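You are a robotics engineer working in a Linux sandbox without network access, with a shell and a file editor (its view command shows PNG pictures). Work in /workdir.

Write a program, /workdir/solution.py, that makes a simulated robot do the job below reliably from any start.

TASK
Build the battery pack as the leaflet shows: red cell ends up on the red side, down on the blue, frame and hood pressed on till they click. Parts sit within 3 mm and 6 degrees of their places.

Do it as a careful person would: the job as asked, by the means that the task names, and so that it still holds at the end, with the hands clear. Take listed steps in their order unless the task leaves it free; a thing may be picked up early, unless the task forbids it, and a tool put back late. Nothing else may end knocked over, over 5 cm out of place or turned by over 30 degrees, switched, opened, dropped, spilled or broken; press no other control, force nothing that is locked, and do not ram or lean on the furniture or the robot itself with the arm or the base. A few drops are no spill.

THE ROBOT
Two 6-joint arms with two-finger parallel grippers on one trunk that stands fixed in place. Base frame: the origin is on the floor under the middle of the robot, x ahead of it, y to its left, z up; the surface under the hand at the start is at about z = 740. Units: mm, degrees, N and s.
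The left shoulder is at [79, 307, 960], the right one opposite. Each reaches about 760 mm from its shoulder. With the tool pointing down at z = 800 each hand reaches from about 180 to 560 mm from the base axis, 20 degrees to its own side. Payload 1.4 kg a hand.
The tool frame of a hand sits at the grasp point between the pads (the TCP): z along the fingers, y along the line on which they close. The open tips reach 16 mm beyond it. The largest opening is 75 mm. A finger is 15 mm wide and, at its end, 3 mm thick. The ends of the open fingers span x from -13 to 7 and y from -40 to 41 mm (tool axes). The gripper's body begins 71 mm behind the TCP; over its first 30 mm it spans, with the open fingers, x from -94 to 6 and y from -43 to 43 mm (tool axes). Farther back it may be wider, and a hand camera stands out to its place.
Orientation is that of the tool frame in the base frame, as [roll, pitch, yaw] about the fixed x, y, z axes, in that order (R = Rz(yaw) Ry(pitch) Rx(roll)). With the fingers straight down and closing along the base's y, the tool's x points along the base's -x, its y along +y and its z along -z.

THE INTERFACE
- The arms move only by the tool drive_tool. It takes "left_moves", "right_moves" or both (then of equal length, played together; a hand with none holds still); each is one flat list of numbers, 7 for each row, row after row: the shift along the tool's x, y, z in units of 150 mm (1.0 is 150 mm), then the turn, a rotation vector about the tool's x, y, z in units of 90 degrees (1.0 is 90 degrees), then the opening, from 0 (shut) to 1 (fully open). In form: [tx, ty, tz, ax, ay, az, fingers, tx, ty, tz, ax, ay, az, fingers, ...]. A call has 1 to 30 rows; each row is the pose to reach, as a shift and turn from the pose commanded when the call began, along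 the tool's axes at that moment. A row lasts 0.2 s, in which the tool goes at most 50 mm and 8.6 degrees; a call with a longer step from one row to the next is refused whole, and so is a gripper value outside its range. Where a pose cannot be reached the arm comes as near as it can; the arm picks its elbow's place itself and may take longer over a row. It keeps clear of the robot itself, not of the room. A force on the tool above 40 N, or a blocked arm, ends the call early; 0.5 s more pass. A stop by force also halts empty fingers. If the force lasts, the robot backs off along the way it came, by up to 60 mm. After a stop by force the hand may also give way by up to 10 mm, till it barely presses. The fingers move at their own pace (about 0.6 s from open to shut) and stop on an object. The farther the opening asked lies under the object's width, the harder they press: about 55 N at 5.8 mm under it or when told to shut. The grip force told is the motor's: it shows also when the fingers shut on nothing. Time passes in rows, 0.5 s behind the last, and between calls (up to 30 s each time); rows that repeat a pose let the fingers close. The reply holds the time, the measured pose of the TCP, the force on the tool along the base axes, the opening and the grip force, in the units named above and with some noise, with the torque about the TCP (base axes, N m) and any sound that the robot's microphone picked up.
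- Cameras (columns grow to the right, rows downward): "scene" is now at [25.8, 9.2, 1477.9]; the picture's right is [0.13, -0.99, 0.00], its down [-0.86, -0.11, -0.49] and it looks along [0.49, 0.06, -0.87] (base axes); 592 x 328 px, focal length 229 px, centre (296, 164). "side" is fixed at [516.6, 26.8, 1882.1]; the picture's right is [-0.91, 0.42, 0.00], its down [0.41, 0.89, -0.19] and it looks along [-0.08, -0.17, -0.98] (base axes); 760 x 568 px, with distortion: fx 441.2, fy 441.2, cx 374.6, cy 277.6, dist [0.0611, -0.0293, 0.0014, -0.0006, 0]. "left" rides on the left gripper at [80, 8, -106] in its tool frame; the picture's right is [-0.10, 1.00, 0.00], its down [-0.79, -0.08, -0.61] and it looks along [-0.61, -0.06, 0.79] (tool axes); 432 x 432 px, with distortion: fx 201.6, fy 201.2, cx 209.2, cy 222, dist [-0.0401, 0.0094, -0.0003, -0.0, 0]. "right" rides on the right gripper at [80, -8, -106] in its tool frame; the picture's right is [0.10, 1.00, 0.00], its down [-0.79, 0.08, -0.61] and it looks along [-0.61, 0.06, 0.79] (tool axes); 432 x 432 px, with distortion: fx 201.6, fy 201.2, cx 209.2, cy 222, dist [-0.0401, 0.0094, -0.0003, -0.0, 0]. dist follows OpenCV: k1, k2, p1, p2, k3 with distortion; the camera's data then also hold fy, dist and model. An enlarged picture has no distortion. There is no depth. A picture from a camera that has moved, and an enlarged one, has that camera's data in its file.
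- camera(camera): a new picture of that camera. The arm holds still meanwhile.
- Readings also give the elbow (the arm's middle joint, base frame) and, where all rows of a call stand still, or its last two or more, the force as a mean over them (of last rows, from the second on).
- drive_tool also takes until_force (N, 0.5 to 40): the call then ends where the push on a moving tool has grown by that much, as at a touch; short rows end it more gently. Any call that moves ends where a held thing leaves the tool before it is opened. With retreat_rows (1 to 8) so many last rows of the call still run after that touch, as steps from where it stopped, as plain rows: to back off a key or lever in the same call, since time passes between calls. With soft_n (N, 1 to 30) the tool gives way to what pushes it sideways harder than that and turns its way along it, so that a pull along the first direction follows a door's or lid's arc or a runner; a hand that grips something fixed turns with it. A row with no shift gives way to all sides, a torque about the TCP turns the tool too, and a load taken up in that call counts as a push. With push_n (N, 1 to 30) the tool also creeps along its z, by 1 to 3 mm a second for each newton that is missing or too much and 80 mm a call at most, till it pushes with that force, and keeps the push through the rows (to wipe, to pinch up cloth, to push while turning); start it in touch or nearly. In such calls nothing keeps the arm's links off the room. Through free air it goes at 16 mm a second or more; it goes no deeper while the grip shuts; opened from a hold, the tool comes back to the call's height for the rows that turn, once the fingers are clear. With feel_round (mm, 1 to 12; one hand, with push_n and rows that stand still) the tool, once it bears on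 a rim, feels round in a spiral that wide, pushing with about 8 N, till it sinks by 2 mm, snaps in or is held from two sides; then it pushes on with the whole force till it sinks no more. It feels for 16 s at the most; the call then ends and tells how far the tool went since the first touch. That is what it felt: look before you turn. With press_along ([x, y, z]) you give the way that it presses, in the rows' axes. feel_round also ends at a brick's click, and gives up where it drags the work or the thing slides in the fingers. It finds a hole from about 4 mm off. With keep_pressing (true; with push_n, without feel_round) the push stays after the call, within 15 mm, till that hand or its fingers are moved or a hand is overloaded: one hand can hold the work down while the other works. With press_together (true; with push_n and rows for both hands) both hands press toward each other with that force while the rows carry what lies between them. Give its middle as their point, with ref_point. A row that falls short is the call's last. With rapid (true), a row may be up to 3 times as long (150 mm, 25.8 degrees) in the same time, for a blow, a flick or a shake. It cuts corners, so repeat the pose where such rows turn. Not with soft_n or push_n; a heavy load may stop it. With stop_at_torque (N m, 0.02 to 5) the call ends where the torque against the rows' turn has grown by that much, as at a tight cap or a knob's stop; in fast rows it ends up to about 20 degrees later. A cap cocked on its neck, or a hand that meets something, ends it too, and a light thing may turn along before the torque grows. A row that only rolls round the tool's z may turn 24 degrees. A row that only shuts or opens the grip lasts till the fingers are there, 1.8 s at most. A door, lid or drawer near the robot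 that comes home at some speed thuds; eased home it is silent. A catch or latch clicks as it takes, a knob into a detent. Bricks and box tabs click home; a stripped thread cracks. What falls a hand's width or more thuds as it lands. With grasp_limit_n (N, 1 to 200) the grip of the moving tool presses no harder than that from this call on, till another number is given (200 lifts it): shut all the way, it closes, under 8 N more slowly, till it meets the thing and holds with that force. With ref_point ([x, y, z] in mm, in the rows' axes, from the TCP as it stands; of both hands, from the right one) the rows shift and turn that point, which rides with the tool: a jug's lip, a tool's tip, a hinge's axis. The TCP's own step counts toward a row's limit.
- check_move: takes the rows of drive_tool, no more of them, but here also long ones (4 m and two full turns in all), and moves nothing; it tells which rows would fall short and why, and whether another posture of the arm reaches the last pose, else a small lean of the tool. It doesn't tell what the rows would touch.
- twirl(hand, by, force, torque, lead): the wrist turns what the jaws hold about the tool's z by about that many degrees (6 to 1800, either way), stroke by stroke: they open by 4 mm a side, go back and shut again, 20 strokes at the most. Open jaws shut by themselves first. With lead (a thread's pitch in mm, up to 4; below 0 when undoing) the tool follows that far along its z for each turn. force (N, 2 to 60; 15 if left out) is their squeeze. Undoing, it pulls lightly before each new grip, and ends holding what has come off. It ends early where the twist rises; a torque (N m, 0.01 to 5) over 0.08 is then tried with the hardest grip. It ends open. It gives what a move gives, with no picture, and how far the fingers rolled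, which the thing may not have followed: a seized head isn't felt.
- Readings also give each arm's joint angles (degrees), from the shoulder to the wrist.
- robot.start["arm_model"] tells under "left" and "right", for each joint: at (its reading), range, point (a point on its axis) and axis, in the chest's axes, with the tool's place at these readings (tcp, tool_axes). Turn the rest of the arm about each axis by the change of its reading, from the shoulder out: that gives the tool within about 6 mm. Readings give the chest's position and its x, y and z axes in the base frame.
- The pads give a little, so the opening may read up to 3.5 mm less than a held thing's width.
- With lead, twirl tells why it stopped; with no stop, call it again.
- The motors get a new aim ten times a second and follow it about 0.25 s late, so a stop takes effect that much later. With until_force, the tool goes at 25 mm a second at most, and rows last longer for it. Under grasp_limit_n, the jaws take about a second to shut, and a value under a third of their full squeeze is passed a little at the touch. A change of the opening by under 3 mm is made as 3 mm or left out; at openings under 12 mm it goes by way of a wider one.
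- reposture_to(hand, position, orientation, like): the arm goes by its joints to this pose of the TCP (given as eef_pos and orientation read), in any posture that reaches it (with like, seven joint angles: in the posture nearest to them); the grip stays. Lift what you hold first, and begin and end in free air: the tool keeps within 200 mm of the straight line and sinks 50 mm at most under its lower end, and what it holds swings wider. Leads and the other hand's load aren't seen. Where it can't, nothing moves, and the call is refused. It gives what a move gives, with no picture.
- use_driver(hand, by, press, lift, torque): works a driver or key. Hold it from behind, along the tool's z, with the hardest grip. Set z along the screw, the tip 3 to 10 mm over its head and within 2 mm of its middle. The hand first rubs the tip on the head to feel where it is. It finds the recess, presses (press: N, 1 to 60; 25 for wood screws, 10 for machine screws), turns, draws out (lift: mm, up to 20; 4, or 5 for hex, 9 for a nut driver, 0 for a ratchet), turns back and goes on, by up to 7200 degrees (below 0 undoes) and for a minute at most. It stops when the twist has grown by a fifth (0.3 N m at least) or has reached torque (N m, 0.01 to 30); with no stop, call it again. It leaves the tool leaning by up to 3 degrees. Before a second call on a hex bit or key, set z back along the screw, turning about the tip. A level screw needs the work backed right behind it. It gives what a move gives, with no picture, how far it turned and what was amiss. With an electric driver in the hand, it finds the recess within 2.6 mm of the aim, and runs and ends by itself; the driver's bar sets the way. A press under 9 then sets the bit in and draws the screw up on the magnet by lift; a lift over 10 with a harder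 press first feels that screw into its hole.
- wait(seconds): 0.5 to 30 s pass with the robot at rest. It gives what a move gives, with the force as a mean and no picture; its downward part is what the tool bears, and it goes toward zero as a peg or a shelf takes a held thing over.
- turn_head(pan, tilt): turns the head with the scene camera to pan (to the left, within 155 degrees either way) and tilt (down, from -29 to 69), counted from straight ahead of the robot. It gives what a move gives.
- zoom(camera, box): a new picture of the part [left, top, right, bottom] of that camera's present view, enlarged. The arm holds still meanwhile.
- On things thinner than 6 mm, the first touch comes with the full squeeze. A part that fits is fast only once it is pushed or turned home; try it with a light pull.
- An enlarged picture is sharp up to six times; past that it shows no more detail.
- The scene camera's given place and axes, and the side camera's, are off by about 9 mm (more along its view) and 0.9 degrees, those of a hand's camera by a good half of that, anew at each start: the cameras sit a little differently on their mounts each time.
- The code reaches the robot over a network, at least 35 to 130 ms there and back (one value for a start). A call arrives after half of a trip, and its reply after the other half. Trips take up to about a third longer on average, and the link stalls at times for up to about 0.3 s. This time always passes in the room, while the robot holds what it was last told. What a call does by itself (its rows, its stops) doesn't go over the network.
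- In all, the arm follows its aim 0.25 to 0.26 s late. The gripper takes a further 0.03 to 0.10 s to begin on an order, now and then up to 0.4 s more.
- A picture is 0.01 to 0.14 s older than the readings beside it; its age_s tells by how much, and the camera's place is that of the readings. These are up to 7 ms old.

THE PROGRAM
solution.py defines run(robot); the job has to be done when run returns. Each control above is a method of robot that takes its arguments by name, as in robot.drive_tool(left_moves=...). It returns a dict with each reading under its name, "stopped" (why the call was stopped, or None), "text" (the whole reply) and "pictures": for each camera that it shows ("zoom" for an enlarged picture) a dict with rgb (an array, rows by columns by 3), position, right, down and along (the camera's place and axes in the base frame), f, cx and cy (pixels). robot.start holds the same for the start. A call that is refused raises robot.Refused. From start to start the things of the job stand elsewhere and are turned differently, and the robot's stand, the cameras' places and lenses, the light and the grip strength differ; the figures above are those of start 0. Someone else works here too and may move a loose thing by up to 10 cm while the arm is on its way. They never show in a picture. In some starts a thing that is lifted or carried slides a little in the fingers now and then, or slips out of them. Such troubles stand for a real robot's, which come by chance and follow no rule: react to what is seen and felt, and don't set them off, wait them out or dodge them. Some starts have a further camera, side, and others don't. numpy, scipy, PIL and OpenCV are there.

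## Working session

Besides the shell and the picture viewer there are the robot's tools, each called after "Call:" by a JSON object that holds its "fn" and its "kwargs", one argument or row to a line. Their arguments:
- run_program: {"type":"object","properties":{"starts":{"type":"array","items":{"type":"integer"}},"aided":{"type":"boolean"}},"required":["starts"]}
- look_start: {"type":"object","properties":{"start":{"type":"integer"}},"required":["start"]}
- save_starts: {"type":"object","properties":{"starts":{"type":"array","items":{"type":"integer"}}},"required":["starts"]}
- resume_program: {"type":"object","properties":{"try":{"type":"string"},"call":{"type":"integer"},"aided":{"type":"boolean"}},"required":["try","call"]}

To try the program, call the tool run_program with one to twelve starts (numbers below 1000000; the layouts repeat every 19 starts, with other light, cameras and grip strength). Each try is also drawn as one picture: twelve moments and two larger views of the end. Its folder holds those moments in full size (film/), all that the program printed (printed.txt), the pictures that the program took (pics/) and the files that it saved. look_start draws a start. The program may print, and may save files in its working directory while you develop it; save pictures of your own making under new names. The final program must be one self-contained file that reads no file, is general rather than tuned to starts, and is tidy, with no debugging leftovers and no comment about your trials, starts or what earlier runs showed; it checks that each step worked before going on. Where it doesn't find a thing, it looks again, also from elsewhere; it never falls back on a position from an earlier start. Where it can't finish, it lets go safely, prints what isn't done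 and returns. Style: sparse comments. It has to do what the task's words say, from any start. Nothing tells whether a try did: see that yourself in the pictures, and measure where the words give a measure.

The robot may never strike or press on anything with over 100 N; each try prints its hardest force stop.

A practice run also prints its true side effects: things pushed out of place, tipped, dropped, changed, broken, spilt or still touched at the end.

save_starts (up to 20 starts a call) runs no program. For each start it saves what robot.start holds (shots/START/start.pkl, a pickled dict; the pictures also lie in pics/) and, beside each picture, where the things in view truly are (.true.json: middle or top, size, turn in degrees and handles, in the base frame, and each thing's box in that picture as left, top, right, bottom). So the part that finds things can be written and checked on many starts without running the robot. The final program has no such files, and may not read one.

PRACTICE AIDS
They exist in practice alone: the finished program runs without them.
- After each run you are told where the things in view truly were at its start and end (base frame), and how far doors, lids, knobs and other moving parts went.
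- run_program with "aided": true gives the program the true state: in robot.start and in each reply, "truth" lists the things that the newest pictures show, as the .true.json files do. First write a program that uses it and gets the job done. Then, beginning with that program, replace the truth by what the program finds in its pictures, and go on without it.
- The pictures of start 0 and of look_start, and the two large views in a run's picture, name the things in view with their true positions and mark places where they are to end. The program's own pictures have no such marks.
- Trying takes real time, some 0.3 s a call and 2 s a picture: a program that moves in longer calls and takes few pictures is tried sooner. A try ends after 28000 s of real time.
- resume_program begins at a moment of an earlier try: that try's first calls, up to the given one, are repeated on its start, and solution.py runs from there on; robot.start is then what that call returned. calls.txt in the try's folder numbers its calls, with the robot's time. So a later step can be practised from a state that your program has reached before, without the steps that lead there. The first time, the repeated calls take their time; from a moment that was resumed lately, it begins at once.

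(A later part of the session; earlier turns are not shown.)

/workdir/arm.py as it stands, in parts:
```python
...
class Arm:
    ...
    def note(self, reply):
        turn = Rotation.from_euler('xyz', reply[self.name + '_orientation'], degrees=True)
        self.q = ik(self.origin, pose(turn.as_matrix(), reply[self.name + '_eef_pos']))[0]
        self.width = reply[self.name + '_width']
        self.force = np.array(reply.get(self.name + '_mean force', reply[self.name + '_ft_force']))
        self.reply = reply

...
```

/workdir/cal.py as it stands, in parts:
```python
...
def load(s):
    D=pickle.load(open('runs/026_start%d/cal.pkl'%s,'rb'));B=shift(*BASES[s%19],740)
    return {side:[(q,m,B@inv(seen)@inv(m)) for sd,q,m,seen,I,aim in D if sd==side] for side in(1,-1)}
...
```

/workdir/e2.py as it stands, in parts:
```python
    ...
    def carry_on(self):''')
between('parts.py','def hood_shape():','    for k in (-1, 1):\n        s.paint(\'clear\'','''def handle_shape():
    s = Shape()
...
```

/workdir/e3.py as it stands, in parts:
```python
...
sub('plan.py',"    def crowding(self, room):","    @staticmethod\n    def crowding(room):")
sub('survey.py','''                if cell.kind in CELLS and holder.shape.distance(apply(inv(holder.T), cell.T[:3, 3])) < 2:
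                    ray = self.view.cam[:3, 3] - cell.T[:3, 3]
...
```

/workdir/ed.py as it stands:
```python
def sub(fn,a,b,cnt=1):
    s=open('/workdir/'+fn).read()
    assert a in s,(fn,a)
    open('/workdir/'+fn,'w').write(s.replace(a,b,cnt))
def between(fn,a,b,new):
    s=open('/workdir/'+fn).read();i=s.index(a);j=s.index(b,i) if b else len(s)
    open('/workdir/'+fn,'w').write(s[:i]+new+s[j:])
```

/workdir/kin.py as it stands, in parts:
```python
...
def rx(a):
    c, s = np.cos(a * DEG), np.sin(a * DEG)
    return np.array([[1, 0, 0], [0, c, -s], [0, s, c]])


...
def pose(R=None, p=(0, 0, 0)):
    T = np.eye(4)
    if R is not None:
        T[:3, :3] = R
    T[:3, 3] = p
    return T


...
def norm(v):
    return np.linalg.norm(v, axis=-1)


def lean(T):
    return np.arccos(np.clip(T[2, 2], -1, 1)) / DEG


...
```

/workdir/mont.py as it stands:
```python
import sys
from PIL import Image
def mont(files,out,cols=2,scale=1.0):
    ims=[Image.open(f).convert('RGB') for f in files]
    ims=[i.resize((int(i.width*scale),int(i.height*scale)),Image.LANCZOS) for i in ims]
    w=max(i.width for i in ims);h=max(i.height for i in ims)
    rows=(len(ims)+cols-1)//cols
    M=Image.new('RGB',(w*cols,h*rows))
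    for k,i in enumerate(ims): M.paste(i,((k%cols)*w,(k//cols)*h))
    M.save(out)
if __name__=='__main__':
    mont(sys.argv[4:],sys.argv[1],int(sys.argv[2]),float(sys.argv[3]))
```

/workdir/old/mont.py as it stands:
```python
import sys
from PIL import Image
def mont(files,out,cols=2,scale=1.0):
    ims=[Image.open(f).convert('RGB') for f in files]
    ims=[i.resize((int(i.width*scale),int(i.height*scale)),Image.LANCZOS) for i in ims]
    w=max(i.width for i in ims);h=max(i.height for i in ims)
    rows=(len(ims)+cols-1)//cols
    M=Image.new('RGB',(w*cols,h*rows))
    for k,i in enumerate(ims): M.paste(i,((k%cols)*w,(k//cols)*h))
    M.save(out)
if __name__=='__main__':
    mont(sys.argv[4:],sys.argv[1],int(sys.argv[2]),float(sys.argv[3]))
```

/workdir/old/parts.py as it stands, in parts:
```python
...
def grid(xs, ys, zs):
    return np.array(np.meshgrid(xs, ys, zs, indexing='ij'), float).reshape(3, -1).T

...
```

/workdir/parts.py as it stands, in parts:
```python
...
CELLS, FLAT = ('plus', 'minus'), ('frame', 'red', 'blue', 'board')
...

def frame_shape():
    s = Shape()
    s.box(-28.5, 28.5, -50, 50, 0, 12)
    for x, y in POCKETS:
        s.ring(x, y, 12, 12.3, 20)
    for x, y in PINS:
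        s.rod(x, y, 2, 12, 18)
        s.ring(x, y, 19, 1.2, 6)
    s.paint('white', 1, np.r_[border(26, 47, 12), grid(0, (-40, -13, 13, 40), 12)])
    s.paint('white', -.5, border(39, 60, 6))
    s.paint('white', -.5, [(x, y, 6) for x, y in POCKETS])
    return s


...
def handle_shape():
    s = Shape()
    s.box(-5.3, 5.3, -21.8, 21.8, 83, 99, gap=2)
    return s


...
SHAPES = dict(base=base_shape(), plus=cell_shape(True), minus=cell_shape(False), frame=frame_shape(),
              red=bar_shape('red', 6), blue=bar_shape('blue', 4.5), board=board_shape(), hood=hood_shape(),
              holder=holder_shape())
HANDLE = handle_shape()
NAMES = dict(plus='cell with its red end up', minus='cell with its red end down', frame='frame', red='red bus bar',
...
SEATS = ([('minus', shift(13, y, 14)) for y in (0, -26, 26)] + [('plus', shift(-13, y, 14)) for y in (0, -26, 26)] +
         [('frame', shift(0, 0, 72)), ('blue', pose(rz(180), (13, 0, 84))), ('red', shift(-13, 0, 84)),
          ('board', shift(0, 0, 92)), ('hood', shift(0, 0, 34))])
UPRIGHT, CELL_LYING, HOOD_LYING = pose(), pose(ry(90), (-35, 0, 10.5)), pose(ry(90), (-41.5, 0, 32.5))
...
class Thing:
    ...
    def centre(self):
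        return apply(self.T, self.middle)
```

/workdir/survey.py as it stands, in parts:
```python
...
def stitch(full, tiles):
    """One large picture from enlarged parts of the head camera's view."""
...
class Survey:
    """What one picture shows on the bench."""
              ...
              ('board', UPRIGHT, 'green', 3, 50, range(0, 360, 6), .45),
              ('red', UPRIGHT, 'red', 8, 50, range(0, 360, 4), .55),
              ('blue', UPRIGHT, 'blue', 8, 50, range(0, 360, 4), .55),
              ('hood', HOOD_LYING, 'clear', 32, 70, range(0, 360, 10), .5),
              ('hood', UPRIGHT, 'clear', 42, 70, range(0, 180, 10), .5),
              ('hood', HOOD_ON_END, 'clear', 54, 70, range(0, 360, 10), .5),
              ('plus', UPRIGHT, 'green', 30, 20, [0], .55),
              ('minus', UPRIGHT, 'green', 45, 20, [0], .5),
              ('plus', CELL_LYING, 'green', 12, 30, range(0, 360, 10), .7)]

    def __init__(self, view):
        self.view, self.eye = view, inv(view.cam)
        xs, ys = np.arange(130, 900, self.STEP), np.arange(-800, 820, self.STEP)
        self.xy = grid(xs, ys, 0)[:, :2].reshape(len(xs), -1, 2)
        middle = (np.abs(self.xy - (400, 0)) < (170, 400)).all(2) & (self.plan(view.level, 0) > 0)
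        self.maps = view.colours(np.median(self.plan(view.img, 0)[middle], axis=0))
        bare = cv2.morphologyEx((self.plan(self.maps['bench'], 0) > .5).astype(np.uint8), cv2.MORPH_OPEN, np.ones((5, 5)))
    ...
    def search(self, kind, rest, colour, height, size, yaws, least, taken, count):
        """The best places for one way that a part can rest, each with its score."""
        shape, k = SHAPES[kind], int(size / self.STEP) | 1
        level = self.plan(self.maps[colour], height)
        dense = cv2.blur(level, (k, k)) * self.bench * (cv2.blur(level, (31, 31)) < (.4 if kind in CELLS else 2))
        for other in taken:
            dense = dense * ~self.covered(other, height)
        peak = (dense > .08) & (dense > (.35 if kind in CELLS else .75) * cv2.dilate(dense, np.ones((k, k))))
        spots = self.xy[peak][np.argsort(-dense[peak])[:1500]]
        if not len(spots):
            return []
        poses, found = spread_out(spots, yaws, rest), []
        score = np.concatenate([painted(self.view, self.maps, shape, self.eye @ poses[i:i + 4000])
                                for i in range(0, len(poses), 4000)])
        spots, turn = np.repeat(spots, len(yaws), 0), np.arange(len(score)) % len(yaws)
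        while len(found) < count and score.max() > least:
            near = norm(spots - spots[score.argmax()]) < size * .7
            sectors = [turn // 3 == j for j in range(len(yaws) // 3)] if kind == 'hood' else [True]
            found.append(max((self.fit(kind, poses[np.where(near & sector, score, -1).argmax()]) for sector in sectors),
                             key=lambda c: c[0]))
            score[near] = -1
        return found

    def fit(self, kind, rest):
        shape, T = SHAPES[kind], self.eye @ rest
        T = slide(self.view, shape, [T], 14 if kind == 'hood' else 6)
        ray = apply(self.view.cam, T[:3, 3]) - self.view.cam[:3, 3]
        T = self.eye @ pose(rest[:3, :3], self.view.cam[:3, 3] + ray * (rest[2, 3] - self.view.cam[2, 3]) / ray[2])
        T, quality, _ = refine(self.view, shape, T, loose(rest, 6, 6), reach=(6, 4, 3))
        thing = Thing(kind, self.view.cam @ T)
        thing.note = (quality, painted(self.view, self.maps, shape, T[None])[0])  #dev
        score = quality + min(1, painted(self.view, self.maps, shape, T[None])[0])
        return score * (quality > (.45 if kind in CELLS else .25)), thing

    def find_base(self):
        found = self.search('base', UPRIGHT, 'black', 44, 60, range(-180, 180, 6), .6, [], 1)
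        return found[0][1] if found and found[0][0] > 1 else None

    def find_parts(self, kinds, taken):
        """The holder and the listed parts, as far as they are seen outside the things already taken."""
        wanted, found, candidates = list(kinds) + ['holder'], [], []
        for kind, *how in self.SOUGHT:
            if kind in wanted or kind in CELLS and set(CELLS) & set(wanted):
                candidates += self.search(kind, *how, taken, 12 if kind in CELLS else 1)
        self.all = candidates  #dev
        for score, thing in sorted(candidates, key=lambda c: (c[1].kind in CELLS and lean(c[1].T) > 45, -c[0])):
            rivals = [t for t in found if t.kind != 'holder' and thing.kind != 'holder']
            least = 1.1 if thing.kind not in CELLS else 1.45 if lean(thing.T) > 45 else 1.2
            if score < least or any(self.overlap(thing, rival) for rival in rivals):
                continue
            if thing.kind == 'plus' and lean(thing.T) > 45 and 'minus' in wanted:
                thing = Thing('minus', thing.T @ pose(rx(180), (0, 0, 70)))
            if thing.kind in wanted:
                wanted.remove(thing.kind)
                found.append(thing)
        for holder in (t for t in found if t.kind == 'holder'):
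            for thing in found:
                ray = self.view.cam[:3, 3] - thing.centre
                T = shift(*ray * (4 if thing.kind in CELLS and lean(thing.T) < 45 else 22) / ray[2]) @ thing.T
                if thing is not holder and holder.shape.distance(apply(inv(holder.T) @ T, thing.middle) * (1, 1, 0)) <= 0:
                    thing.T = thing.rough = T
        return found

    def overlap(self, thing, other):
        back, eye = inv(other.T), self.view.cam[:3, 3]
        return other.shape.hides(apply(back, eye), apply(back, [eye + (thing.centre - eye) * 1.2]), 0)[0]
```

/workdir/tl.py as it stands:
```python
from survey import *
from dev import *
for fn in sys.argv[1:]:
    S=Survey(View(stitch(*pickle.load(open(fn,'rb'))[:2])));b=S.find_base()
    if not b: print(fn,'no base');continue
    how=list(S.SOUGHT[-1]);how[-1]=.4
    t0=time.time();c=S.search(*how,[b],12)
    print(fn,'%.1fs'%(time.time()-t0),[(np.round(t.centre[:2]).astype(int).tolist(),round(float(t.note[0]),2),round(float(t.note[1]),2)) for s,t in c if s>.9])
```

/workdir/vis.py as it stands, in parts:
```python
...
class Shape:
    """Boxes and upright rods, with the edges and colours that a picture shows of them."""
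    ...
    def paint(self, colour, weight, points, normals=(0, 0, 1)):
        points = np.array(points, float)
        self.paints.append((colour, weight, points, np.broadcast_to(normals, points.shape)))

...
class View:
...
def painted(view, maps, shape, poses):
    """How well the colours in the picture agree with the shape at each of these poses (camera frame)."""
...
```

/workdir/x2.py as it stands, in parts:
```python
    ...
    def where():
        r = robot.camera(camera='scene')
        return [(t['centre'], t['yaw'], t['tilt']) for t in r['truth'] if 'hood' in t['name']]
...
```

View /tmp/a.png

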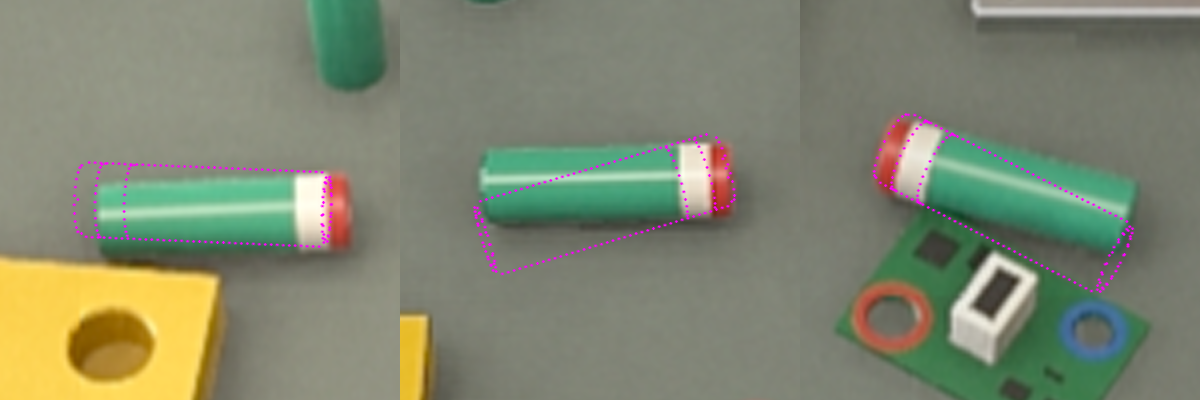

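```bash
cd /workdir && python3 - <<'E'
from ed import *
sub('parts.py',"def frame_shape():","""def lying_cell_colours():
    s = Shape()
    for colour, weight, ys, zs in (('green', .5, (-6, 5), range(4, 53, 6)), ('white', .2, (-5, 0, 5), 60), ('red', .3, (-5, 0, 5), 67),
                                   ('green', -.3, (-17, 17), range(4, 70, 9)), ('green', -.1, (-5, 5), -9)):
        s.paint(colour, weight, grid(-4, ys, zs), (-1, 0, 0))
    return s


def frame_shape():""")
sub('parts.py',"HANDLE = handle_shape()","HANDLE, LYING_COLOURS = handle_shape(), lying_cell_colours()")
sub('survey.py',"shape, k = SHAPES[kind], int(size / self.STEP) | 1","shape, k = LYING_COLOURS if rest is CELL_LYING else SHAPES[kind], int(size / self.STEP) | 1")
sub('survey.py',"found.append(max((self.fit(kind, poses[np.where(near & sector, score, -1).argmax()]) for sector in sectors),","found.append(max((self.fit(kind, poses[np.where(near & sector, score, -1).argmax()], shape) for sector in sectors),")
sub('survey.py',"def fit(self, kind, rest):","def fit(self, kind, rest, colours):")
sub('survey.py',"painted(self.view, self.maps, shape, T[None])[0]","painted(self.view, self.maps, colours, T[None])[0]",2)
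E
python3 tl.py runs/033_start38/survey{1,2,5,27}.pkl runs/033_start40/survey{1,2,10}.pkl runs/033_start41/survey{1,2,10}.pkl runs/033_start43/survey{1,2,5,12,14}.pkl
export V="offset\|LAG"; ./lg 033_start38 "see 39" | head -12 | cut -c1-200;  ./lg 033_start43 "TAKE minus left stage" | head -22 | cut -c1-200
```

```text
runs/033_start38/survey1.pkl 0.5s [([561, 121], 0.6, 0.93), ([647, 93], 0.55, 0.55), ([552, 375], 0.62, 0.53), ([559, 135], 0.45, 0.5)]
runs/033_start38/survey2.pkl 0.5s [([557, 122], 0.6, 0.94), ([644, 93], 0.55, 0.53), ([549, 374], 0.62, 0.53), ([555, 136], 0.46, 0.51)]
runs/033_start38/survey5.pkl 0.5s [([560, 122], 0.59, 0.93), ([619, 185], 0.7, 0.73), ([644, 93], 0.56, 0.52), ([549, 374], 0.63, 0.52), ([632, 192], 0.54, 0.46)]
runs/033_start38/survey27.pkl 0.4s [([568, 120], 0.59, 0.93), ([555, 374], 0.58, 0.52), ([651, 92], 0.56, 0.53)]
runs/033_start40/survey1.pkl 0.4s [([549, 63], 0.67, 0.94), ([658, 107], 0.58, 0.52)]
runs/033_start40/survey2.pkl 0.4s [([552, 63], 0.71, 0.94), ([459, 295], 0.45, 0.53)]
runs/033_start40/survey10.pkl 0.5s [([549, 63], 0.67, 0.94), ([658, 107], 0.59, 0.52), ([549, 77], 0.48, 0.51)]
runs/033_start41/survey1.pkl 0.4s [([518, -75], 0.7, 0.87), ([491, -255], 0.45, 0.54), ([511, 204], 0.47, 0.53), ([514, -89], 0.48, 0.46)]
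runs/033_start41/survey2.pkl 0.4s [([523, -72], 0.67, 0.89), ([497, -254], 0.47, 0.57), ([515, 207], 0.48, 0.57), ([465, -60], 0.48, 0.52)]
runs/033_start41/survey10.pkl 0.4s [([518, -75], 0.72, 0.86), ([491, -254], 0.46, 0.55), ([511, 204], 0.46, 0.52), ([681, -165], 0.53, 0.37), ([514, -89], 0.47, 0.44)]
runs/033_start43/survey1.pkl 0.6s [([731, 170], 0.76, 0.72), ([491, 483], 0.6, 0.48), ([594, 79], 0.52, 0.57), ([669, 391], 0.57, 0.47), ([744, 178], 0.62, 0.48)]
runs/033_start43/survey2.pkl 0.6s [([731, 170], 0.75, 0.73), ([693, 220], 0.62, 0.77), ([491, 483], 0.61, 0.48), ([594, 79], 0.52, 0.57), ([744, 178], 0.62, 0.48)]
runs/033_start43/survey5.pkl 0.6s [([732, 167], 0.78, 0.79), ([695, 225], 0.64, 0.79), ([508, 145], 0.47, 0.55), ([745, 175], 0.63, 0.46), ([493, 479], 0.65, 0.48)]
runs/033_start43/survey12.pkl 0.7s [([552, 58], 0.79, 0.78), ([507, 400], 0.66, 0.79), ([407, 49], 0.46, 0.54), ([567, 58], 0.58, 0.51)]
runs/033_start43/survey14.pkl 0.5s [([506, 403], 0.64, 0.78), ([407, 53], 0.49, 0.49)]
 see 39 l minus q 0.61 moved [-0.72 0.02 -0.83 0.43 1.73 0. ]
 servo [-0.92 0.3 -0.39] 0.64
 gripped 19.70 21
 mv l dq [0. -4.24 -2.45 6.69 0. 0. ] err [-0.03 0.65 -0.38 0.45 -0.02 0.1 ] lag [-0.11 -1.19 0.06 -0.09 -0.12 -0.27]
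 see 40 l minus q 0.71 moved [0.24 -0.96 0.52 -0.83 -0.83 -0. ]
 TEXT 303.30 stopped in row 8 (left hand): the held thing left the tool; the commanded pose is now the measured one
TROUBLE the left arm was stopped [303.3]
 mv l dq [-0. -0.86 -5.27 6.13 -0. -0. ] err [0. 0.4 0.06 -0.07 0.05 0.02] lag [0.02 -0.94 -0.37 0.43 -0.04 0. ]
 mv l dq [100.25 -62.54 26.01 26.93 26.29 41.69] err [-0.14 -0.15 0.04 -0.12 -0.14 -0.11] lag [0.36 -0.39 0.32 0.47 0.25 0.29]
survey [('holder', [484, 196], 0), ('board', [429, -390], 0), ('red', [468, -228], 0), ('blue', [428, -145], 0), ('hood', [555, -468], 89), ('frame', [325, 65], 0), ('plu
TAKE minus left stage q [-16.71 62.41 63.81 27.49 -25.51 -41.07] cost 22.05 [317.9]
 mv l dq [-101.55 68.18 -18.75 -40.49 -25.22 -40.91] err [-0. -0.07 0.08 -0.16 0.03 -0.02] lag [-0.15 0.83 0.26 -0.31 -0.35 -0.21]
TAKE minus left stage q [-6.43 69.33 50.99 23.96 5.61 7.75] cost 22.94 [211.6]
 mv l dq [-91.26 75.92 -31.88 -44.63 5.94 7.81] err [0.06 -0.1 -0.1 0.07 0.34 0.05] lag [-0.24 0.78 -0.31 -0.24 0.08 0.21]
 see 38 l minus q 0.82 moved [2.76 1.88 -1.4 -1.11 -0.53 -0. ]
 mv l dq [0.11 1.43 3.4 -4.83 -0.85 -0.83] err [0.18 0.17 -0.23 0.29 0.31 0.22] lag [0.03 0.54 0.42 -0.48 -0.45 -0.28]
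 see 39 l minus q 0.79 moved [0.5 3.05 -0.57 -0.31 -0.41 0. ]
 servo [0.62 2.05 0.63] 0.59
 mv l dq [0. 0. 0. 0. -0.48 0.69] err [-0.02 0.27 -0.74 0.76 0.3 0.03] lag [0.05 0.27 0.68 -0.76 -0.53 0.21]
 see 40 l minus q 0.78 moved [0.2 0.05 0.09 0.03 -0.23 -0. ]
 servo [0.67 1.04 0.34] 1.22
 mv l dq [0.15 1.41 2.59 -4.69 -0.08 -0.92] err [-0.05 0.14 -0.58 0.61 0.05 0.25] lag [0.21 0.51 0.85 -0.89 -0.37 -0.38]
 see 41 l minus q 0.73 moved [0.37 -0.01 -0.02 -0.02 0.09 -0. ]
 servo [-0.12 0.44 -1.26] 0.34
 gripped 19.40 21
 TEXT 253.50 stopped in row 11 (left hand): the held thing left the tool; the commanded pose is now the measured one
TROUBLE the left arm was stopped [253.5]
 mv l dq [0. -1.83 -3.31 5.14 0. 0. ] err [0.03 0.34 0.59 -0.32 0.05 0.08] lag [0.01 -0.8 -0.97 0.6 -0.03 -0.04]
 mv l dq [91.05 -74.75 33.5 41.63 -5.01 -7.31] err [0.12 -0.18 0.24 -0.1 -0.28 0.09] lag [0.06 -0.28 0.2 0.38 -0.07 -0.3 ]
survey [('board', [416, 55], 0), ('red', [658, -118], 0), ('blue', [529, -221], 0), ('holder', [585, 325], 0), ('frame', [441, -83], 0), ('plus', [571, 84], 0), ('plus', 
TAKE minus left stage q [-4.62 69.63 50.31 24.72 8.11 11.25] cost 29.09 [268.4]
 mv l dq [-89.76 75.55 -32.82 -42.83 8.31 11.15] err [0.04 0.04 -0.24 -0.29 0.15 0.17] lag [-0.24 0.57 -0.14 -0.17 0.16 0.06]
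 see 42 l minus q 0.82 moved [2.61 -5.73 0.35 -1.73 -0.49 -2.34]
 mv l dq [-0.67 1.15 3.81 -4.78 -1.42 -2.18] err [-0.01 -0.22 -0.11 0.3 0.09 0.29] lag [-0.2 0.82 0.48 -0.67 -0.36 -0.52]
```

```bash
cd /workdir && python3 mont.py /tmp/a.png 4 0.7 runs/033_start38/s/0{38,39,40,43,47,48}_*.jpg runs/033_start43/s/0{41,40}_*.jpg; V="offset\|LAG\|  mv " ./lg 033_start43 "TAKE minus left stage q \[-15" | head -50 | cut -c1-160
```

```text
TAKE minus left stage q [-15.83 75.47 47.1 11.6 -29.72 -38.31] cost 28.70 [384.1]
 see 65 l minus q 0.78 moved [2.71 -2.86 -2.74 -1.42 -0.84 -2.71]
 see 66 l minus q 0.67 moved [0.34 -0.27 0.64 0.23 0.19 -0. ]
 servo [0.74 0.71 -0.72] 0.10
 see 67 l minus q 0.53 moved [0.58 1.05 2.42 -1.2 -0.47 0. ]
 see 68 l minus q 0.64 moved [0.52 1.08 3.04 6.1 -0.02 -0.01]
 servo [4.26 -2.51 -0.68] 6.29
 see 69 l minus q 0.49 moved [-0.98 0.88 -0.36 -1.55 -0.73 -0. ]
 see 70 l minus q 0.54 moved [-0.94 0.88 0.19 3.34 -0.83 -0.05]
TROUBLE the cell with its red end down is not where it was [403.5]
survey [('holder', [583, 321], 0), ('red', [657, -125], 0), ('board', [416, 50], 0), ('blue', [529, -227], 0), ('frame', [441, -87], 0), ('plus', [570, 78], 0),
TAKE minus left stage q [-16.4 75.46 47.06 11.87 -30.07 -38.73] cost 34.69 [418.9]
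 see 71 l minus q 0.78 moved [2.17 0.78 1.19 -1.27 -0.45 0. ]
 see 72 l minus q 0.67 moved [0.75 0.29 0.87 -0.2 -0.13 -0. ]
 servo [-0.04 1.87 -1.27] 0.41
 see 73 l minus q 0.50 moved [0.34 1.57 0.55 -0.99 -0.41 -0. ]
 see 74 l minus q 0.60 moved [0.38 1.47 2.22 5.71 -0.31 -0.02]
 servo [1.71 -1.76 -0.91] 5.87
 see 75 l minus q 0.49 moved [-0.86 0.22 0.48 -1.38 -0.53 -0. ]
 see 76 l minus q 0.61 moved [-0.78 0.3 3.51 6.38 -1. -0.06]
 servo [5. -1.17 -0.41] 6.94
 see 77 l minus q 0.48 moved [0.52 -1.24 -1.02 -0.72 -0.98 -0. ]
 see 78 l minus q 0.55 moved [0.39 -0.86 -1.69 5.27 0.11 -0. ]
TROUBLE the cell with its red end down is not where it was [450.2]
survey [('holder', [583, 321], 0), ('red', [657, -125], 0), ('board', [416, 50], 0), ('blue', [529, -227], 0), ('plus', [571, 78], 0), ('plus', [486, 146], 0), 
TAKE minus left stage q [-16.14 75.03 48.11 10.49 -28.65 -37.17] cost 40.46 [465.4]
 see 79 l minus q 0.81 moved [2.92 0.42 1.26 -1.57 -0.93 -2.7 ]
 see 80 l minus q 0.67 moved [-0.1 0.48 -0.59 0.12 -0.23 0. ]
 servo [-0.52 0.11 0.68] 0.18
 see 81 l minus q 0.45 moved [1.21 0.21 -0.67 0.19 0.83 -0. ]
 see 82 l minus q 0.66 moved [1.29 -0.01 3.53 6.67 0.18 0. ]
 servo [6.07 -0.52 -0.98] 6.58
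 see 83 l minus q 0.53 moved [-1.11 1.24 0.48 -0.38 -1.34 0. ]
 see 84 l minus q 0.61 moved [-1.1 1.35 1.8 -8.06 -0.57 0.03]
 servo [-1.16 6.48 -0.94] 7.75
 see 85 l minus q 0.58 moved [0.62 -1.74 -2.25 -0.57 0.56 -0. ]
 see 86 l minus q 0.68 moved [0.59 -1.7 -2. 6.8 -0.09 -0.01]
 servo [1.29 -5.83 -0.94] 6.49
 see 87 l minus q 0.49 moved [-0.93 1.85 0.23 -1.08 -0.56 -0. ]
 see 88 l minus q 0.60 moved [-0.94 2.01 2.62 8.41 -0.36 -0.05]
 servo [2.08 -5.07 -0.79] 8.94
 see 89 l minus q 0.44 moved [0.25 -1.41 0.02 -0.05 -1.25 -0. ]
 see 90 l minus q 0.73 moved [0.01 -0.98 -1.8 -13.32 -0.22 0.04]
 servo [-5.71 5.01 -0.63] 12.76
 gripped 19.80 21
 see 91 l minus q 0.51 moved [-1.23 0.67 -2.8 3.07 11.04 1.44]
 see 92 l minus q 0.59 moved [-0.25 0.63 -0.58 4.95 -1.42 2.96]
TROUBLE the cell with its red end down does not sit in the fingers [508.5]
 see 93 l minus q 0.58 moved [-0.95 1.19 -3.1 8.13 8.07 1.19]
 push 1 moved [1.23 -1.74 -0.06] clicks 0
```

View /tmp/a.png

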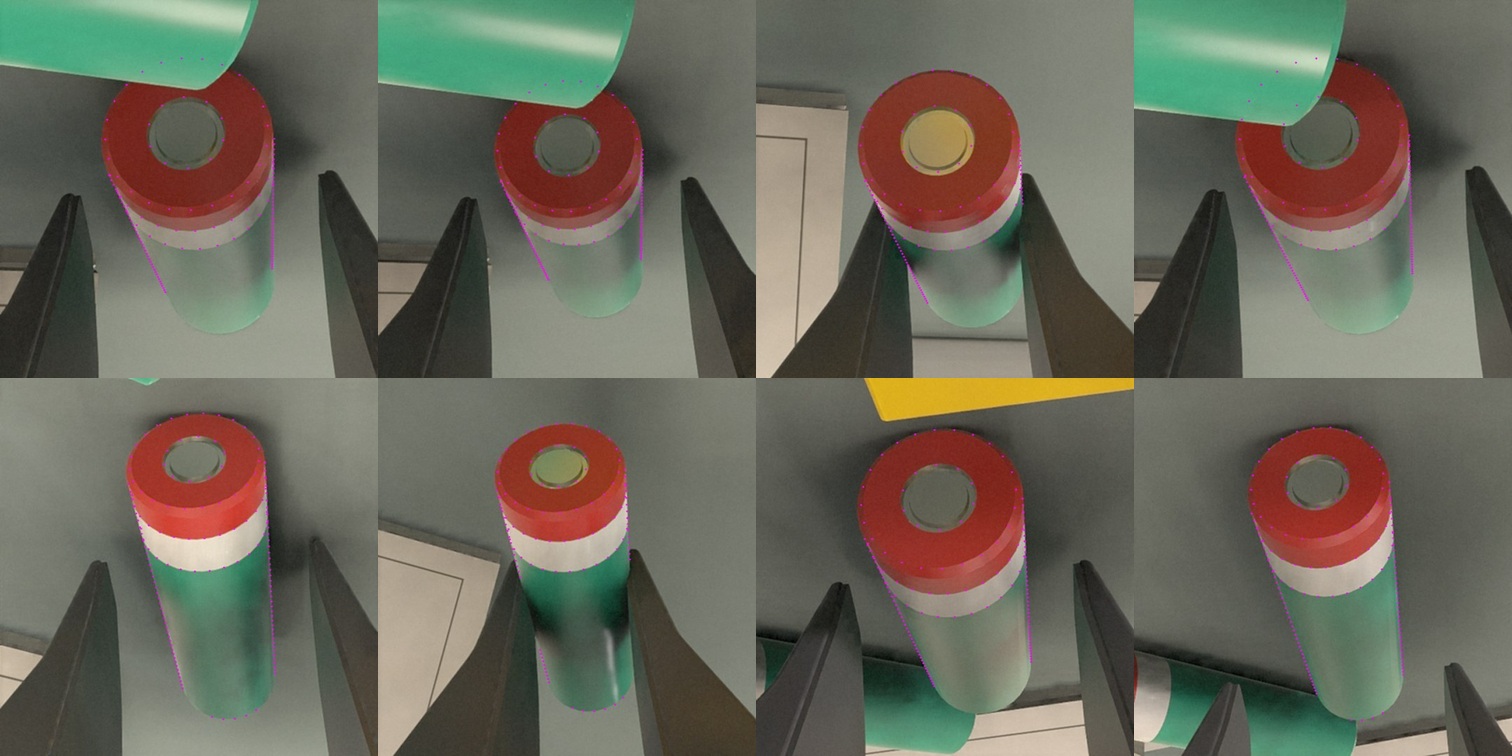

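```bash
cd /workdir && python3 mont.py /tmp/a.png 4 0.7 runs/033_start43/s/0{65,66,67,68,69,90,91,92}_*.jpg
```

```text
(no output)
```

View /tmp/a.png

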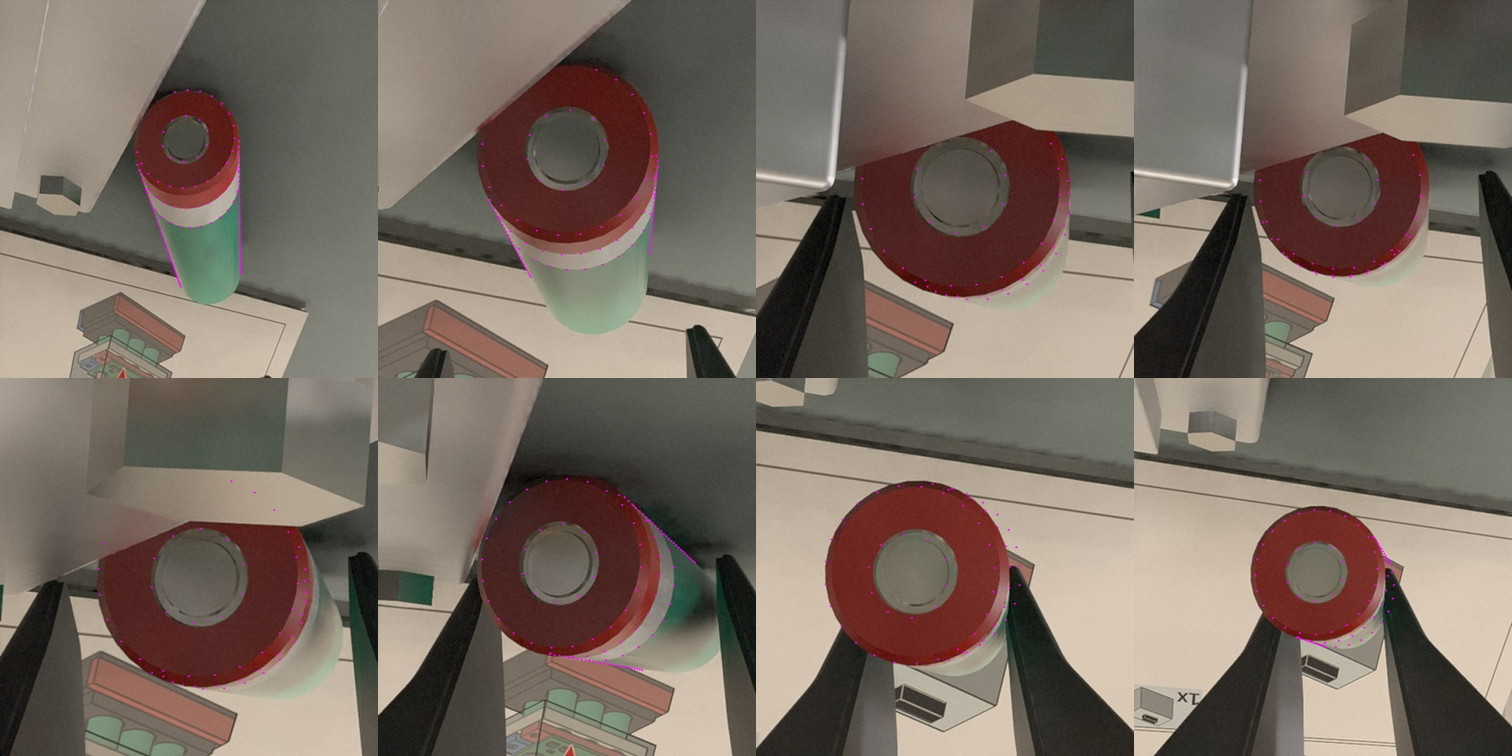

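```bash
cd /workdir && for f in runs/*/log.txt; do if grep -q "left the tool\|SLIP" $f; then echo "== $f"; grep -v "LAG\|offset" $f | grep -B3 "left the tool" | cut -c1-140 | grep -v "^--" | head -24; grep -c SLIP $f; fi; done 2>/dev/null | head -150
```

```text
== runs/012_start0/log.txt
1
== runs/022_start1/log.txt
    mv l dq [ 0.   -8.11 -3.71 11.82  0.    0.  ] err [-0.12  0.21 -0.09 -0.02 -0.02 -0.02] lag [ 0.14 -0.77 -0.31  0.48  0.08  0.09]
  see 14 l minus q 0.79 moved [-2.06 -0.18  0.22  0.17 -0.32  0.  ]
INSERT minus q [-29.09  54.47  61.96  20.66   2.38   1.88] [96.2]
  TEXT 98.90 stopped in row 11 (left hand): the held thing left the tool; the commanded pose is now the measured one
TROUBLE the left arm was stopped: stopped in row 11 (left hand): the held thing left the tool; the commanded pose is now the measured one [9
  see 18 l minus q 0.80 moved [-0.92  0.36  0.27 -0.42 -0.5   0.  ]
INSERT minus q [-29.32  53.35  64.4   18.13   1.47   1.93] [135.8]
  TEXT 139.30 heard: thud
  TEXT 139.30 stopped in row 14 (left hand): the held thing left the tool; the commanded pose is now the measured one
TROUBLE the left arm was stopped: stopped in row 14 (left hand): the held thing left the tool; the commanded pose is now the measured one [1
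0
== runs/022_start2/log.txt
1
== runs/022_start4/log.txt
1
== runs/025_start12/log.txt
1
== runs/025_start7/log.txt
  see 34 l minus q 0.82 moved [ 0.37 -0.2   0.36 -0.05 -0.41 -0.  ]
   servo [-0.61 -0.07  1.36] 0.57
  gripped 19.80 21
  TEXT 148.30 stopped in row 10 (left hand): the held thing left the tool; the commanded pose is now the measured one
TROUBLE the left arm was stopped: stopped in row 10 (left hand): the held thing left the tool; the commanded pose is now the measured one [1
1
== runs/025_start8/log.txt
2
== runs/027_start10/log.txt
1
== runs/027_start14/log.txt
2
== runs/027_start4/log.txt
1
== runs/027_start6/log.txt
2
== runs/027_start9/log.txt
1
== runs/031_start35/log.txt
14
== runs/031_start36/log.txt
3
== runs/031_start37/log.txt
  gripped 7.50 9
    mv l dq [ 0.   -4.35 -3.14  7.49  0.    0.  ] err [-0.11  0.49 -0.04  0.26 -0.11 -0.08] lag [-0.11 -1.3  -0.09 -0.05 -0.39 -0.28]
  see 148 l blue q 0.78 moved [ 0.83 -0.61  0.12  0.14 -0.32  0.12]
  TEXT 450.50 stopped in row 8 (left hand): the held thing left the tool; the commanded pose is now the measured one
  see 312 l hood q 0.69 moved [-0.79  0.37 -0.27  0.25  0.61 -0.14]
  see 313 l hood q 0.67 moved [-0.09  0.   -0.08 -0.    0.12 -0.07]
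TROUBLE the base is not seen [1504.7]
  TEXT 1512.70 stopped in row 5 (left hand): the held thing left the tool; the commanded pose is now the measured one
5
== runs/031_start44/log.txt
  see 122 l minus q 0.77 moved [ 0.27 -0.39  0.21  0.29 -0.85 -0.  ]
INSERT minus q [-33.99  65.09  52.73  13.52 -45.99 -32.03] [757.4]
  TEXT 762.80 heard: thud
  TEXT 762.80 stopped in row 24 (left hand): the held thing left the tool; the commanded pose is now the measured one
3
== runs/032_start35/log.txt
9
== runs/032_start36/log.txt
2
== runs/032_start37/log.txt
  see 11 l minus q 0.83 moved [-0.3   0.48  0.42  0.95 -0.1  -0.  ]
   servo [0.63 0.09 0.55] 0.47
  gripped 19.80 21
  TEXT 102.40 stopped in row 12 (left hand): the held thing left the tool; the commanded pose is now the measured one
    mv l dq [ 0.   -9.39 -4.07 13.46  0.    0.  ] err [-0.28 -0.05  0.02  0.04 -0.53 -0.13] lag [ 0.21 -0.72 -0.46  0.29  0.12  0.09]
  see 54 l minus q 0.82 moved [-1.6   1.09  0.19  0.2   0.07 -0.  ]
INSERT minus q [-19.72  54.64  61.88  19.22   0.26   0.61] [244.5]
  TEXT 246.30 stopped in row 6 (left hand): the held thing left the tool; the commanded pose is now the measured one
3
== runs/032_start44/log.txt
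1
== runs/033_start38/log.txt
  gripped 19.70 21
    mv l dq [ 0.   -4.24 -2.45  6.69  0.    0.  ] err [-0.03  0.65 -0.38  0.45 -0.02  0.1 ] lag [-0.11 -1.19  0.06 -0.09 -0.12 -0.27]
  see 40 l minus q 0.71 moved [ 0.24 -0.96  0.52 -0.83 -0.83 -0.  ]
  TEXT 303.30 stopped in row 8 (left hand): the held thing left the tool; the commanded pose is now the measured one
0
== runs/033_start43/log.txt
  see 41 l minus q 0.73 moved [ 0.37 -0.01 -0.02 -0.02  0.09 -0.  ]
   servo [-0.12  0.44 -1.26] 0.34
  gripped 19.40 21
  TEXT 253.50 stopped in row 11 (left hand): the held thing left the tool; the commanded pose is now the measured one
  gripped 19.80 21
    mv l dq [ -0.   -10.02  -2.02  12.04  -0.    -0.  ] err [-0.05  0.07  0.15 -0.43 -0.14 -0.03] lag [-0.08 -0.82 -0.79  0.99 -0.12 -0.08]
  see 148 l plus q 0.79 moved [-1.48  0.73  0.56 -0.09 -0.83 -0.  ]
  TEXT 732.00 stopped in row 4 (left hand): the held thing left the tool; the commanded pose is now the measured one
0
```

```bash
cd /workdir && cat > tl.py <<'E'
from survey import *
from dev import *
for fn in sys.argv[1:]:
    S=Survey(View(stitch(*pickle.load(open(fn,'rb'))[:2])));b=S.find_base()
    if not b: print(fn,'no base');continue
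    found=S.find_parts([k for k,_ in SEATS],[b]);out=[]
    f=lambda t:'%s%s %.2f+%.2f'%(t.kind[:2],'L' if lean(t.T)>45 else '',t.note[0],t.note[1])
    for t in found:
        if t.kind in CELLS:
            riv=[(s,u) for s,u in S.all if s>1.05 and u is not t and u.kind in CELLS and norm(u.centre-t.centre)>1 and S.overlap(u,t)]
            out.append('%s %s{%s}'%(np.round(t.centre[:2]).astype(int).tolist(),f(t) if hasattr(t,'note') else t.kind+'L',', '.join(f(u) for s,u in riv[:3])))
    print(fn[5:],'; '.join(out),'| other',[(np.round(u.centre[:2]).astype(int).tolist(),f(u)) for s,u in S.all if s>1.15 and u.kind in CELLS and not any(S.overlap(u,t) for t in found if t.kind in CELLS)])
E
python3 - <<'E'
from ed import *
sub('survey.py',"range(0, 360, 10), .7)]","range(0, 360, 10), .55)]")
sub('survey.py',"""                thing = Thing('minus', thing.T @ pose(rx(180), (0, 0, 70)))
""","""                note = thing.note  #dev
                thing = Thing('minus', thing.T @ pose(rx(180), (0, 0, 70)))
                thing.note = note  #dev
""")
sub('survey.py',"1.45 if lean","1.3 if lean")
E
python3 tl.py runs/033_start38/survey5.pkl runs/033_start40/survey2.pkl runs/033_start41/survey2.pkl runs/033_start43/survey{2,12}.pkl runs/022_start1/survey{2,3}.pkl runs/032_start37/survey{1,2}.pkl runs/025_start7/survey1.pkl runs/006_start{19,22,25,28}/survey.pkl
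```

```text
033_start38/survey5.pkl [528, 360] pl 0.76+0.81{plL 0.63+0.52}; [619, 90] pl 0.74+0.81{plL 0.56+0.52}; [423, -29] pl 0.74+0.80{}; [609, -37] mi 0.46+0.90{}; [560, 122] miL 0.59+0.93{}; [619, 185] miL 0.70+0.73{} | other []
033_start40/survey2.pkl [449, 289] pl 0.75+0.81{}; [636, 102] pl 0.74+0.81{}; [435, 19] pl 0.74+0.81{}; [477, 232] mi 0.61+0.92{}; [428, 182] mi 0.63+0.84{}; [552, 63] miL 0.71+0.94{} | other []
033_start41/survey2.pkl [503, 203] pl 0.80+0.81{}; [485, -246] pl 0.77+0.81{}; [640, 108] mi 0.59+0.98{}; [573, 84] mi 0.59+0.98{mi 0.59+0.98}; [378, -16] pl 0.75+0.80{}; [523, -72] miL 0.67+0.89{} | other []
033_start43/survey2.pkl [579, 77] pl 0.81+0.81{plL 0.52+0.57}; [496, 145] pl 0.80+0.81{}; [475, 466] pl 0.75+0.81{mi 0.54+0.64, plL 0.61+0.48}; [718, 59] mi 0.50+0.91{}; [731, 170] miL 0.75+0.73{}; [693, 220] miL 0.62+0.77{} | other []
033_start43/survey12.pkl [719, 27] mi 0.49+0.94{}; [719, 83] mi 0.47+0.93{}; [539, 57] mi 0.59+0.79{plL 0.79+0.78}; [507, 400] plL 0.66+0.79{} | other []
022_start1/survey2.pkl [485, 99] pl 0.78+0.81{}; [640, 191] pl 0.77+0.81{plL 0.63+0.47}; [388, 300] mi 0.63+0.92{}; [344, -32] pl 0.73+0.76{}; [564, 210] miL 0.74+0.83{} | other [([592, 457], 'plL 0.60+0.65')]
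022_start1/survey3.pkl [485, 99] pl 0.78+0.81{}; [640, 191] pl 0.77+0.81{plL 0.62+0.47}; [344, -32] pl 0.73+0.75{}; [617, 12] mi 0.48+0.87{}; [564, 210] miL 0.74+0.83{} | other [([592, 457], 'plL 0.60+0.65')]
032_start37/survey1.pkl [415, 214] pl 0.78+0.81{}; [612, 286] pl 0.77+0.81{mi 0.52+0.64, plL 0.62+0.49}; [521, 162] pl 0.76+0.81{}; [426, 348] mi 0.62+0.95{}; [489, 318] mi 0.60+0.97{mi 0.60+0.97}; [455, 413] mi 0.59+0.87{} | other []
032_start37/survey2.pkl [450, 354] mi 0.75+0.98{mi 0.75+0.98}; [415, 214] pl 0.79+0.81{}; [521, 163] pl 0.78+0.81{}; [612, 287] pl 0.77+0.81{mi 0.52+0.65}; [659, 75] mi 0.51+0.89{}; [658, 48] mi 0.46+0.88{} | other []
025_start7/survey1.pkl [434, 13] pl 0.74+0.81{}; [564, 305] pl 0.73+0.81{plL 0.60+0.53}; [489, 26] pl 0.71+0.81{}; [626, 157] mi 0.60+0.92{}; [570, 241] mi 0.60+0.92{mi 0.60+0.92} | other []
006_start19/survey.pkl [511, 354] pl 0.75+0.81{plL 0.50+0.57}; [411, -35] pl 0.75+0.81{}; [606, 86] pl 0.73+0.81{}; [493, 142] mi 0.60+0.94{mi 0.59+0.94}; [501, 241] mi 0.61+0.91{mi 0.61+0.91}; [447, 196] mi 0.64+0.85{} | other []
006_start22/survey.pkl [506, 211] pl 0.79+0.81{}; [576, 92] mi 0.61+0.98{mi 0.61+0.98}; [645, 116] mi 0.62+0.96{mi 0.62+0.96}; [602, 24] mi 0.60+0.98{mi 0.60+0.98}; [485, -242] pl 0.76+0.81{}; [378, -10] pl 0.76+0.79{} | other []
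006_start25/survey.pkl [400, 405] pl 0.75+0.81{}; [555, 313] mi 0.60+0.97{}; [584, 180] pl 0.73+0.81{}; [516, 372] mi 0.59+0.94{}; [452, 171] pl 0.70+0.81{}; [575, 411] mi 0.56+0.94{mi 0.56+0.94} | other []
006_start28/survey.pkl [421, 222] pl 0.81+0.81{plL 0.45+0.63}; [453, 392] mi 0.63+0.98{}; [502, 339] mi 0.63+0.98{mi 0.62+0.98}; [562, 274] pl 0.77+0.81{}; [505, 441] mi 0.58+0.98{}; [476, 246] pl 0.74+0.81{} | other []
```

```bash
cd /workdir && cat ed.py build.py && python3 mont.py /tmp/a.png 3 0.9 runs/033_start43/s/00{3,4,5}_base.jpg
```

```text
def sub(fn,a,b,cnt=1):
    s=open('/workdir/'+fn).read()
    assert a in s,(fn,a)
    open('/workdir/'+fn,'w').write(s.replace(a,b,cnt))
def between(fn,a,b,new):
    s=open('/workdir/'+fn).read();i=s.index(a);j=s.index(b,i) if b else len(s)
    open('/workdir/'+fn,'w').write(s[:i]+new+s[j:])
import sys,re
final=len(sys.argv)>1 and sys.argv[1]=='final'
out=[]
for m in 'kin vis parts survey plan arm eyes job'.split():
    lines=open(f'/workdir/{m}.py').read().split('\n')
    lines=[l for l in lines if not re.match(r'from \w+ import \*  #dev',l) and not (final and l.endswith('#dev'))]
    out.append('\n'.join(lines).strip('\n'))
    if m=='kin' and not final: out.append("import sys,glob;sys.path.insert(0,'/workdir')\nfrom trace_ import *\nSTOP=SKIP=FROM=0;DROP={};DROPPED=[];DROPAT=(.3,.8)\n"+';'.join(sys.argv[2:]))
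open('/workdir/solution.py','w').write('\n\n\n'.join(out)+'\n')Traceback (most recent call last):
  File "/workdir/mont.py", line 12, in <module>
    mont(sys.argv[4:],sys.argv[1],int(sys.argv[2]),float(sys.argv[3]))
    ~~~~^^^^^^^^^^^^^^^^^^^^^^^^^^^^^^^^^^^^^^^^^^^^^^^^^^^^^^^^^^^^^^
  File "/workdir/mont.py", line 4, in mont
    ims=[Image.open(f).convert('RGB') for f in files]
         ~~~~~~~~~~^^^
    fp = builtins.open(filename, "rb")
FileNotFoundError: [Errno 2] No such file or directory: 'runs/033_start43/s/005_base.jpg'
```

View /tmp/a.png

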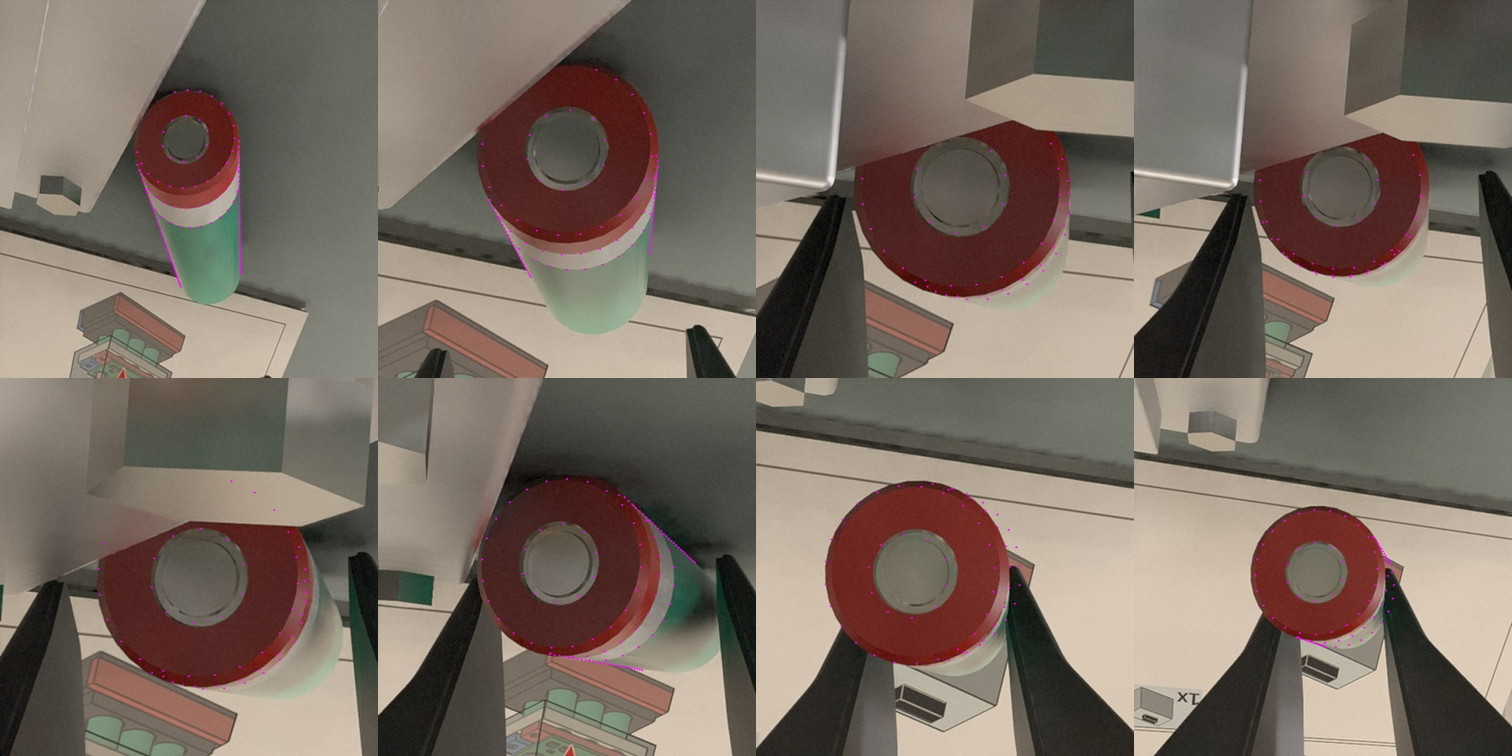

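```bash
cd /workdir && python3 mont.py /tmp/a.png 3 0.9 runs/033_start43/s/00{2,3,4}_base.jpg
```

```text
(no output)
```

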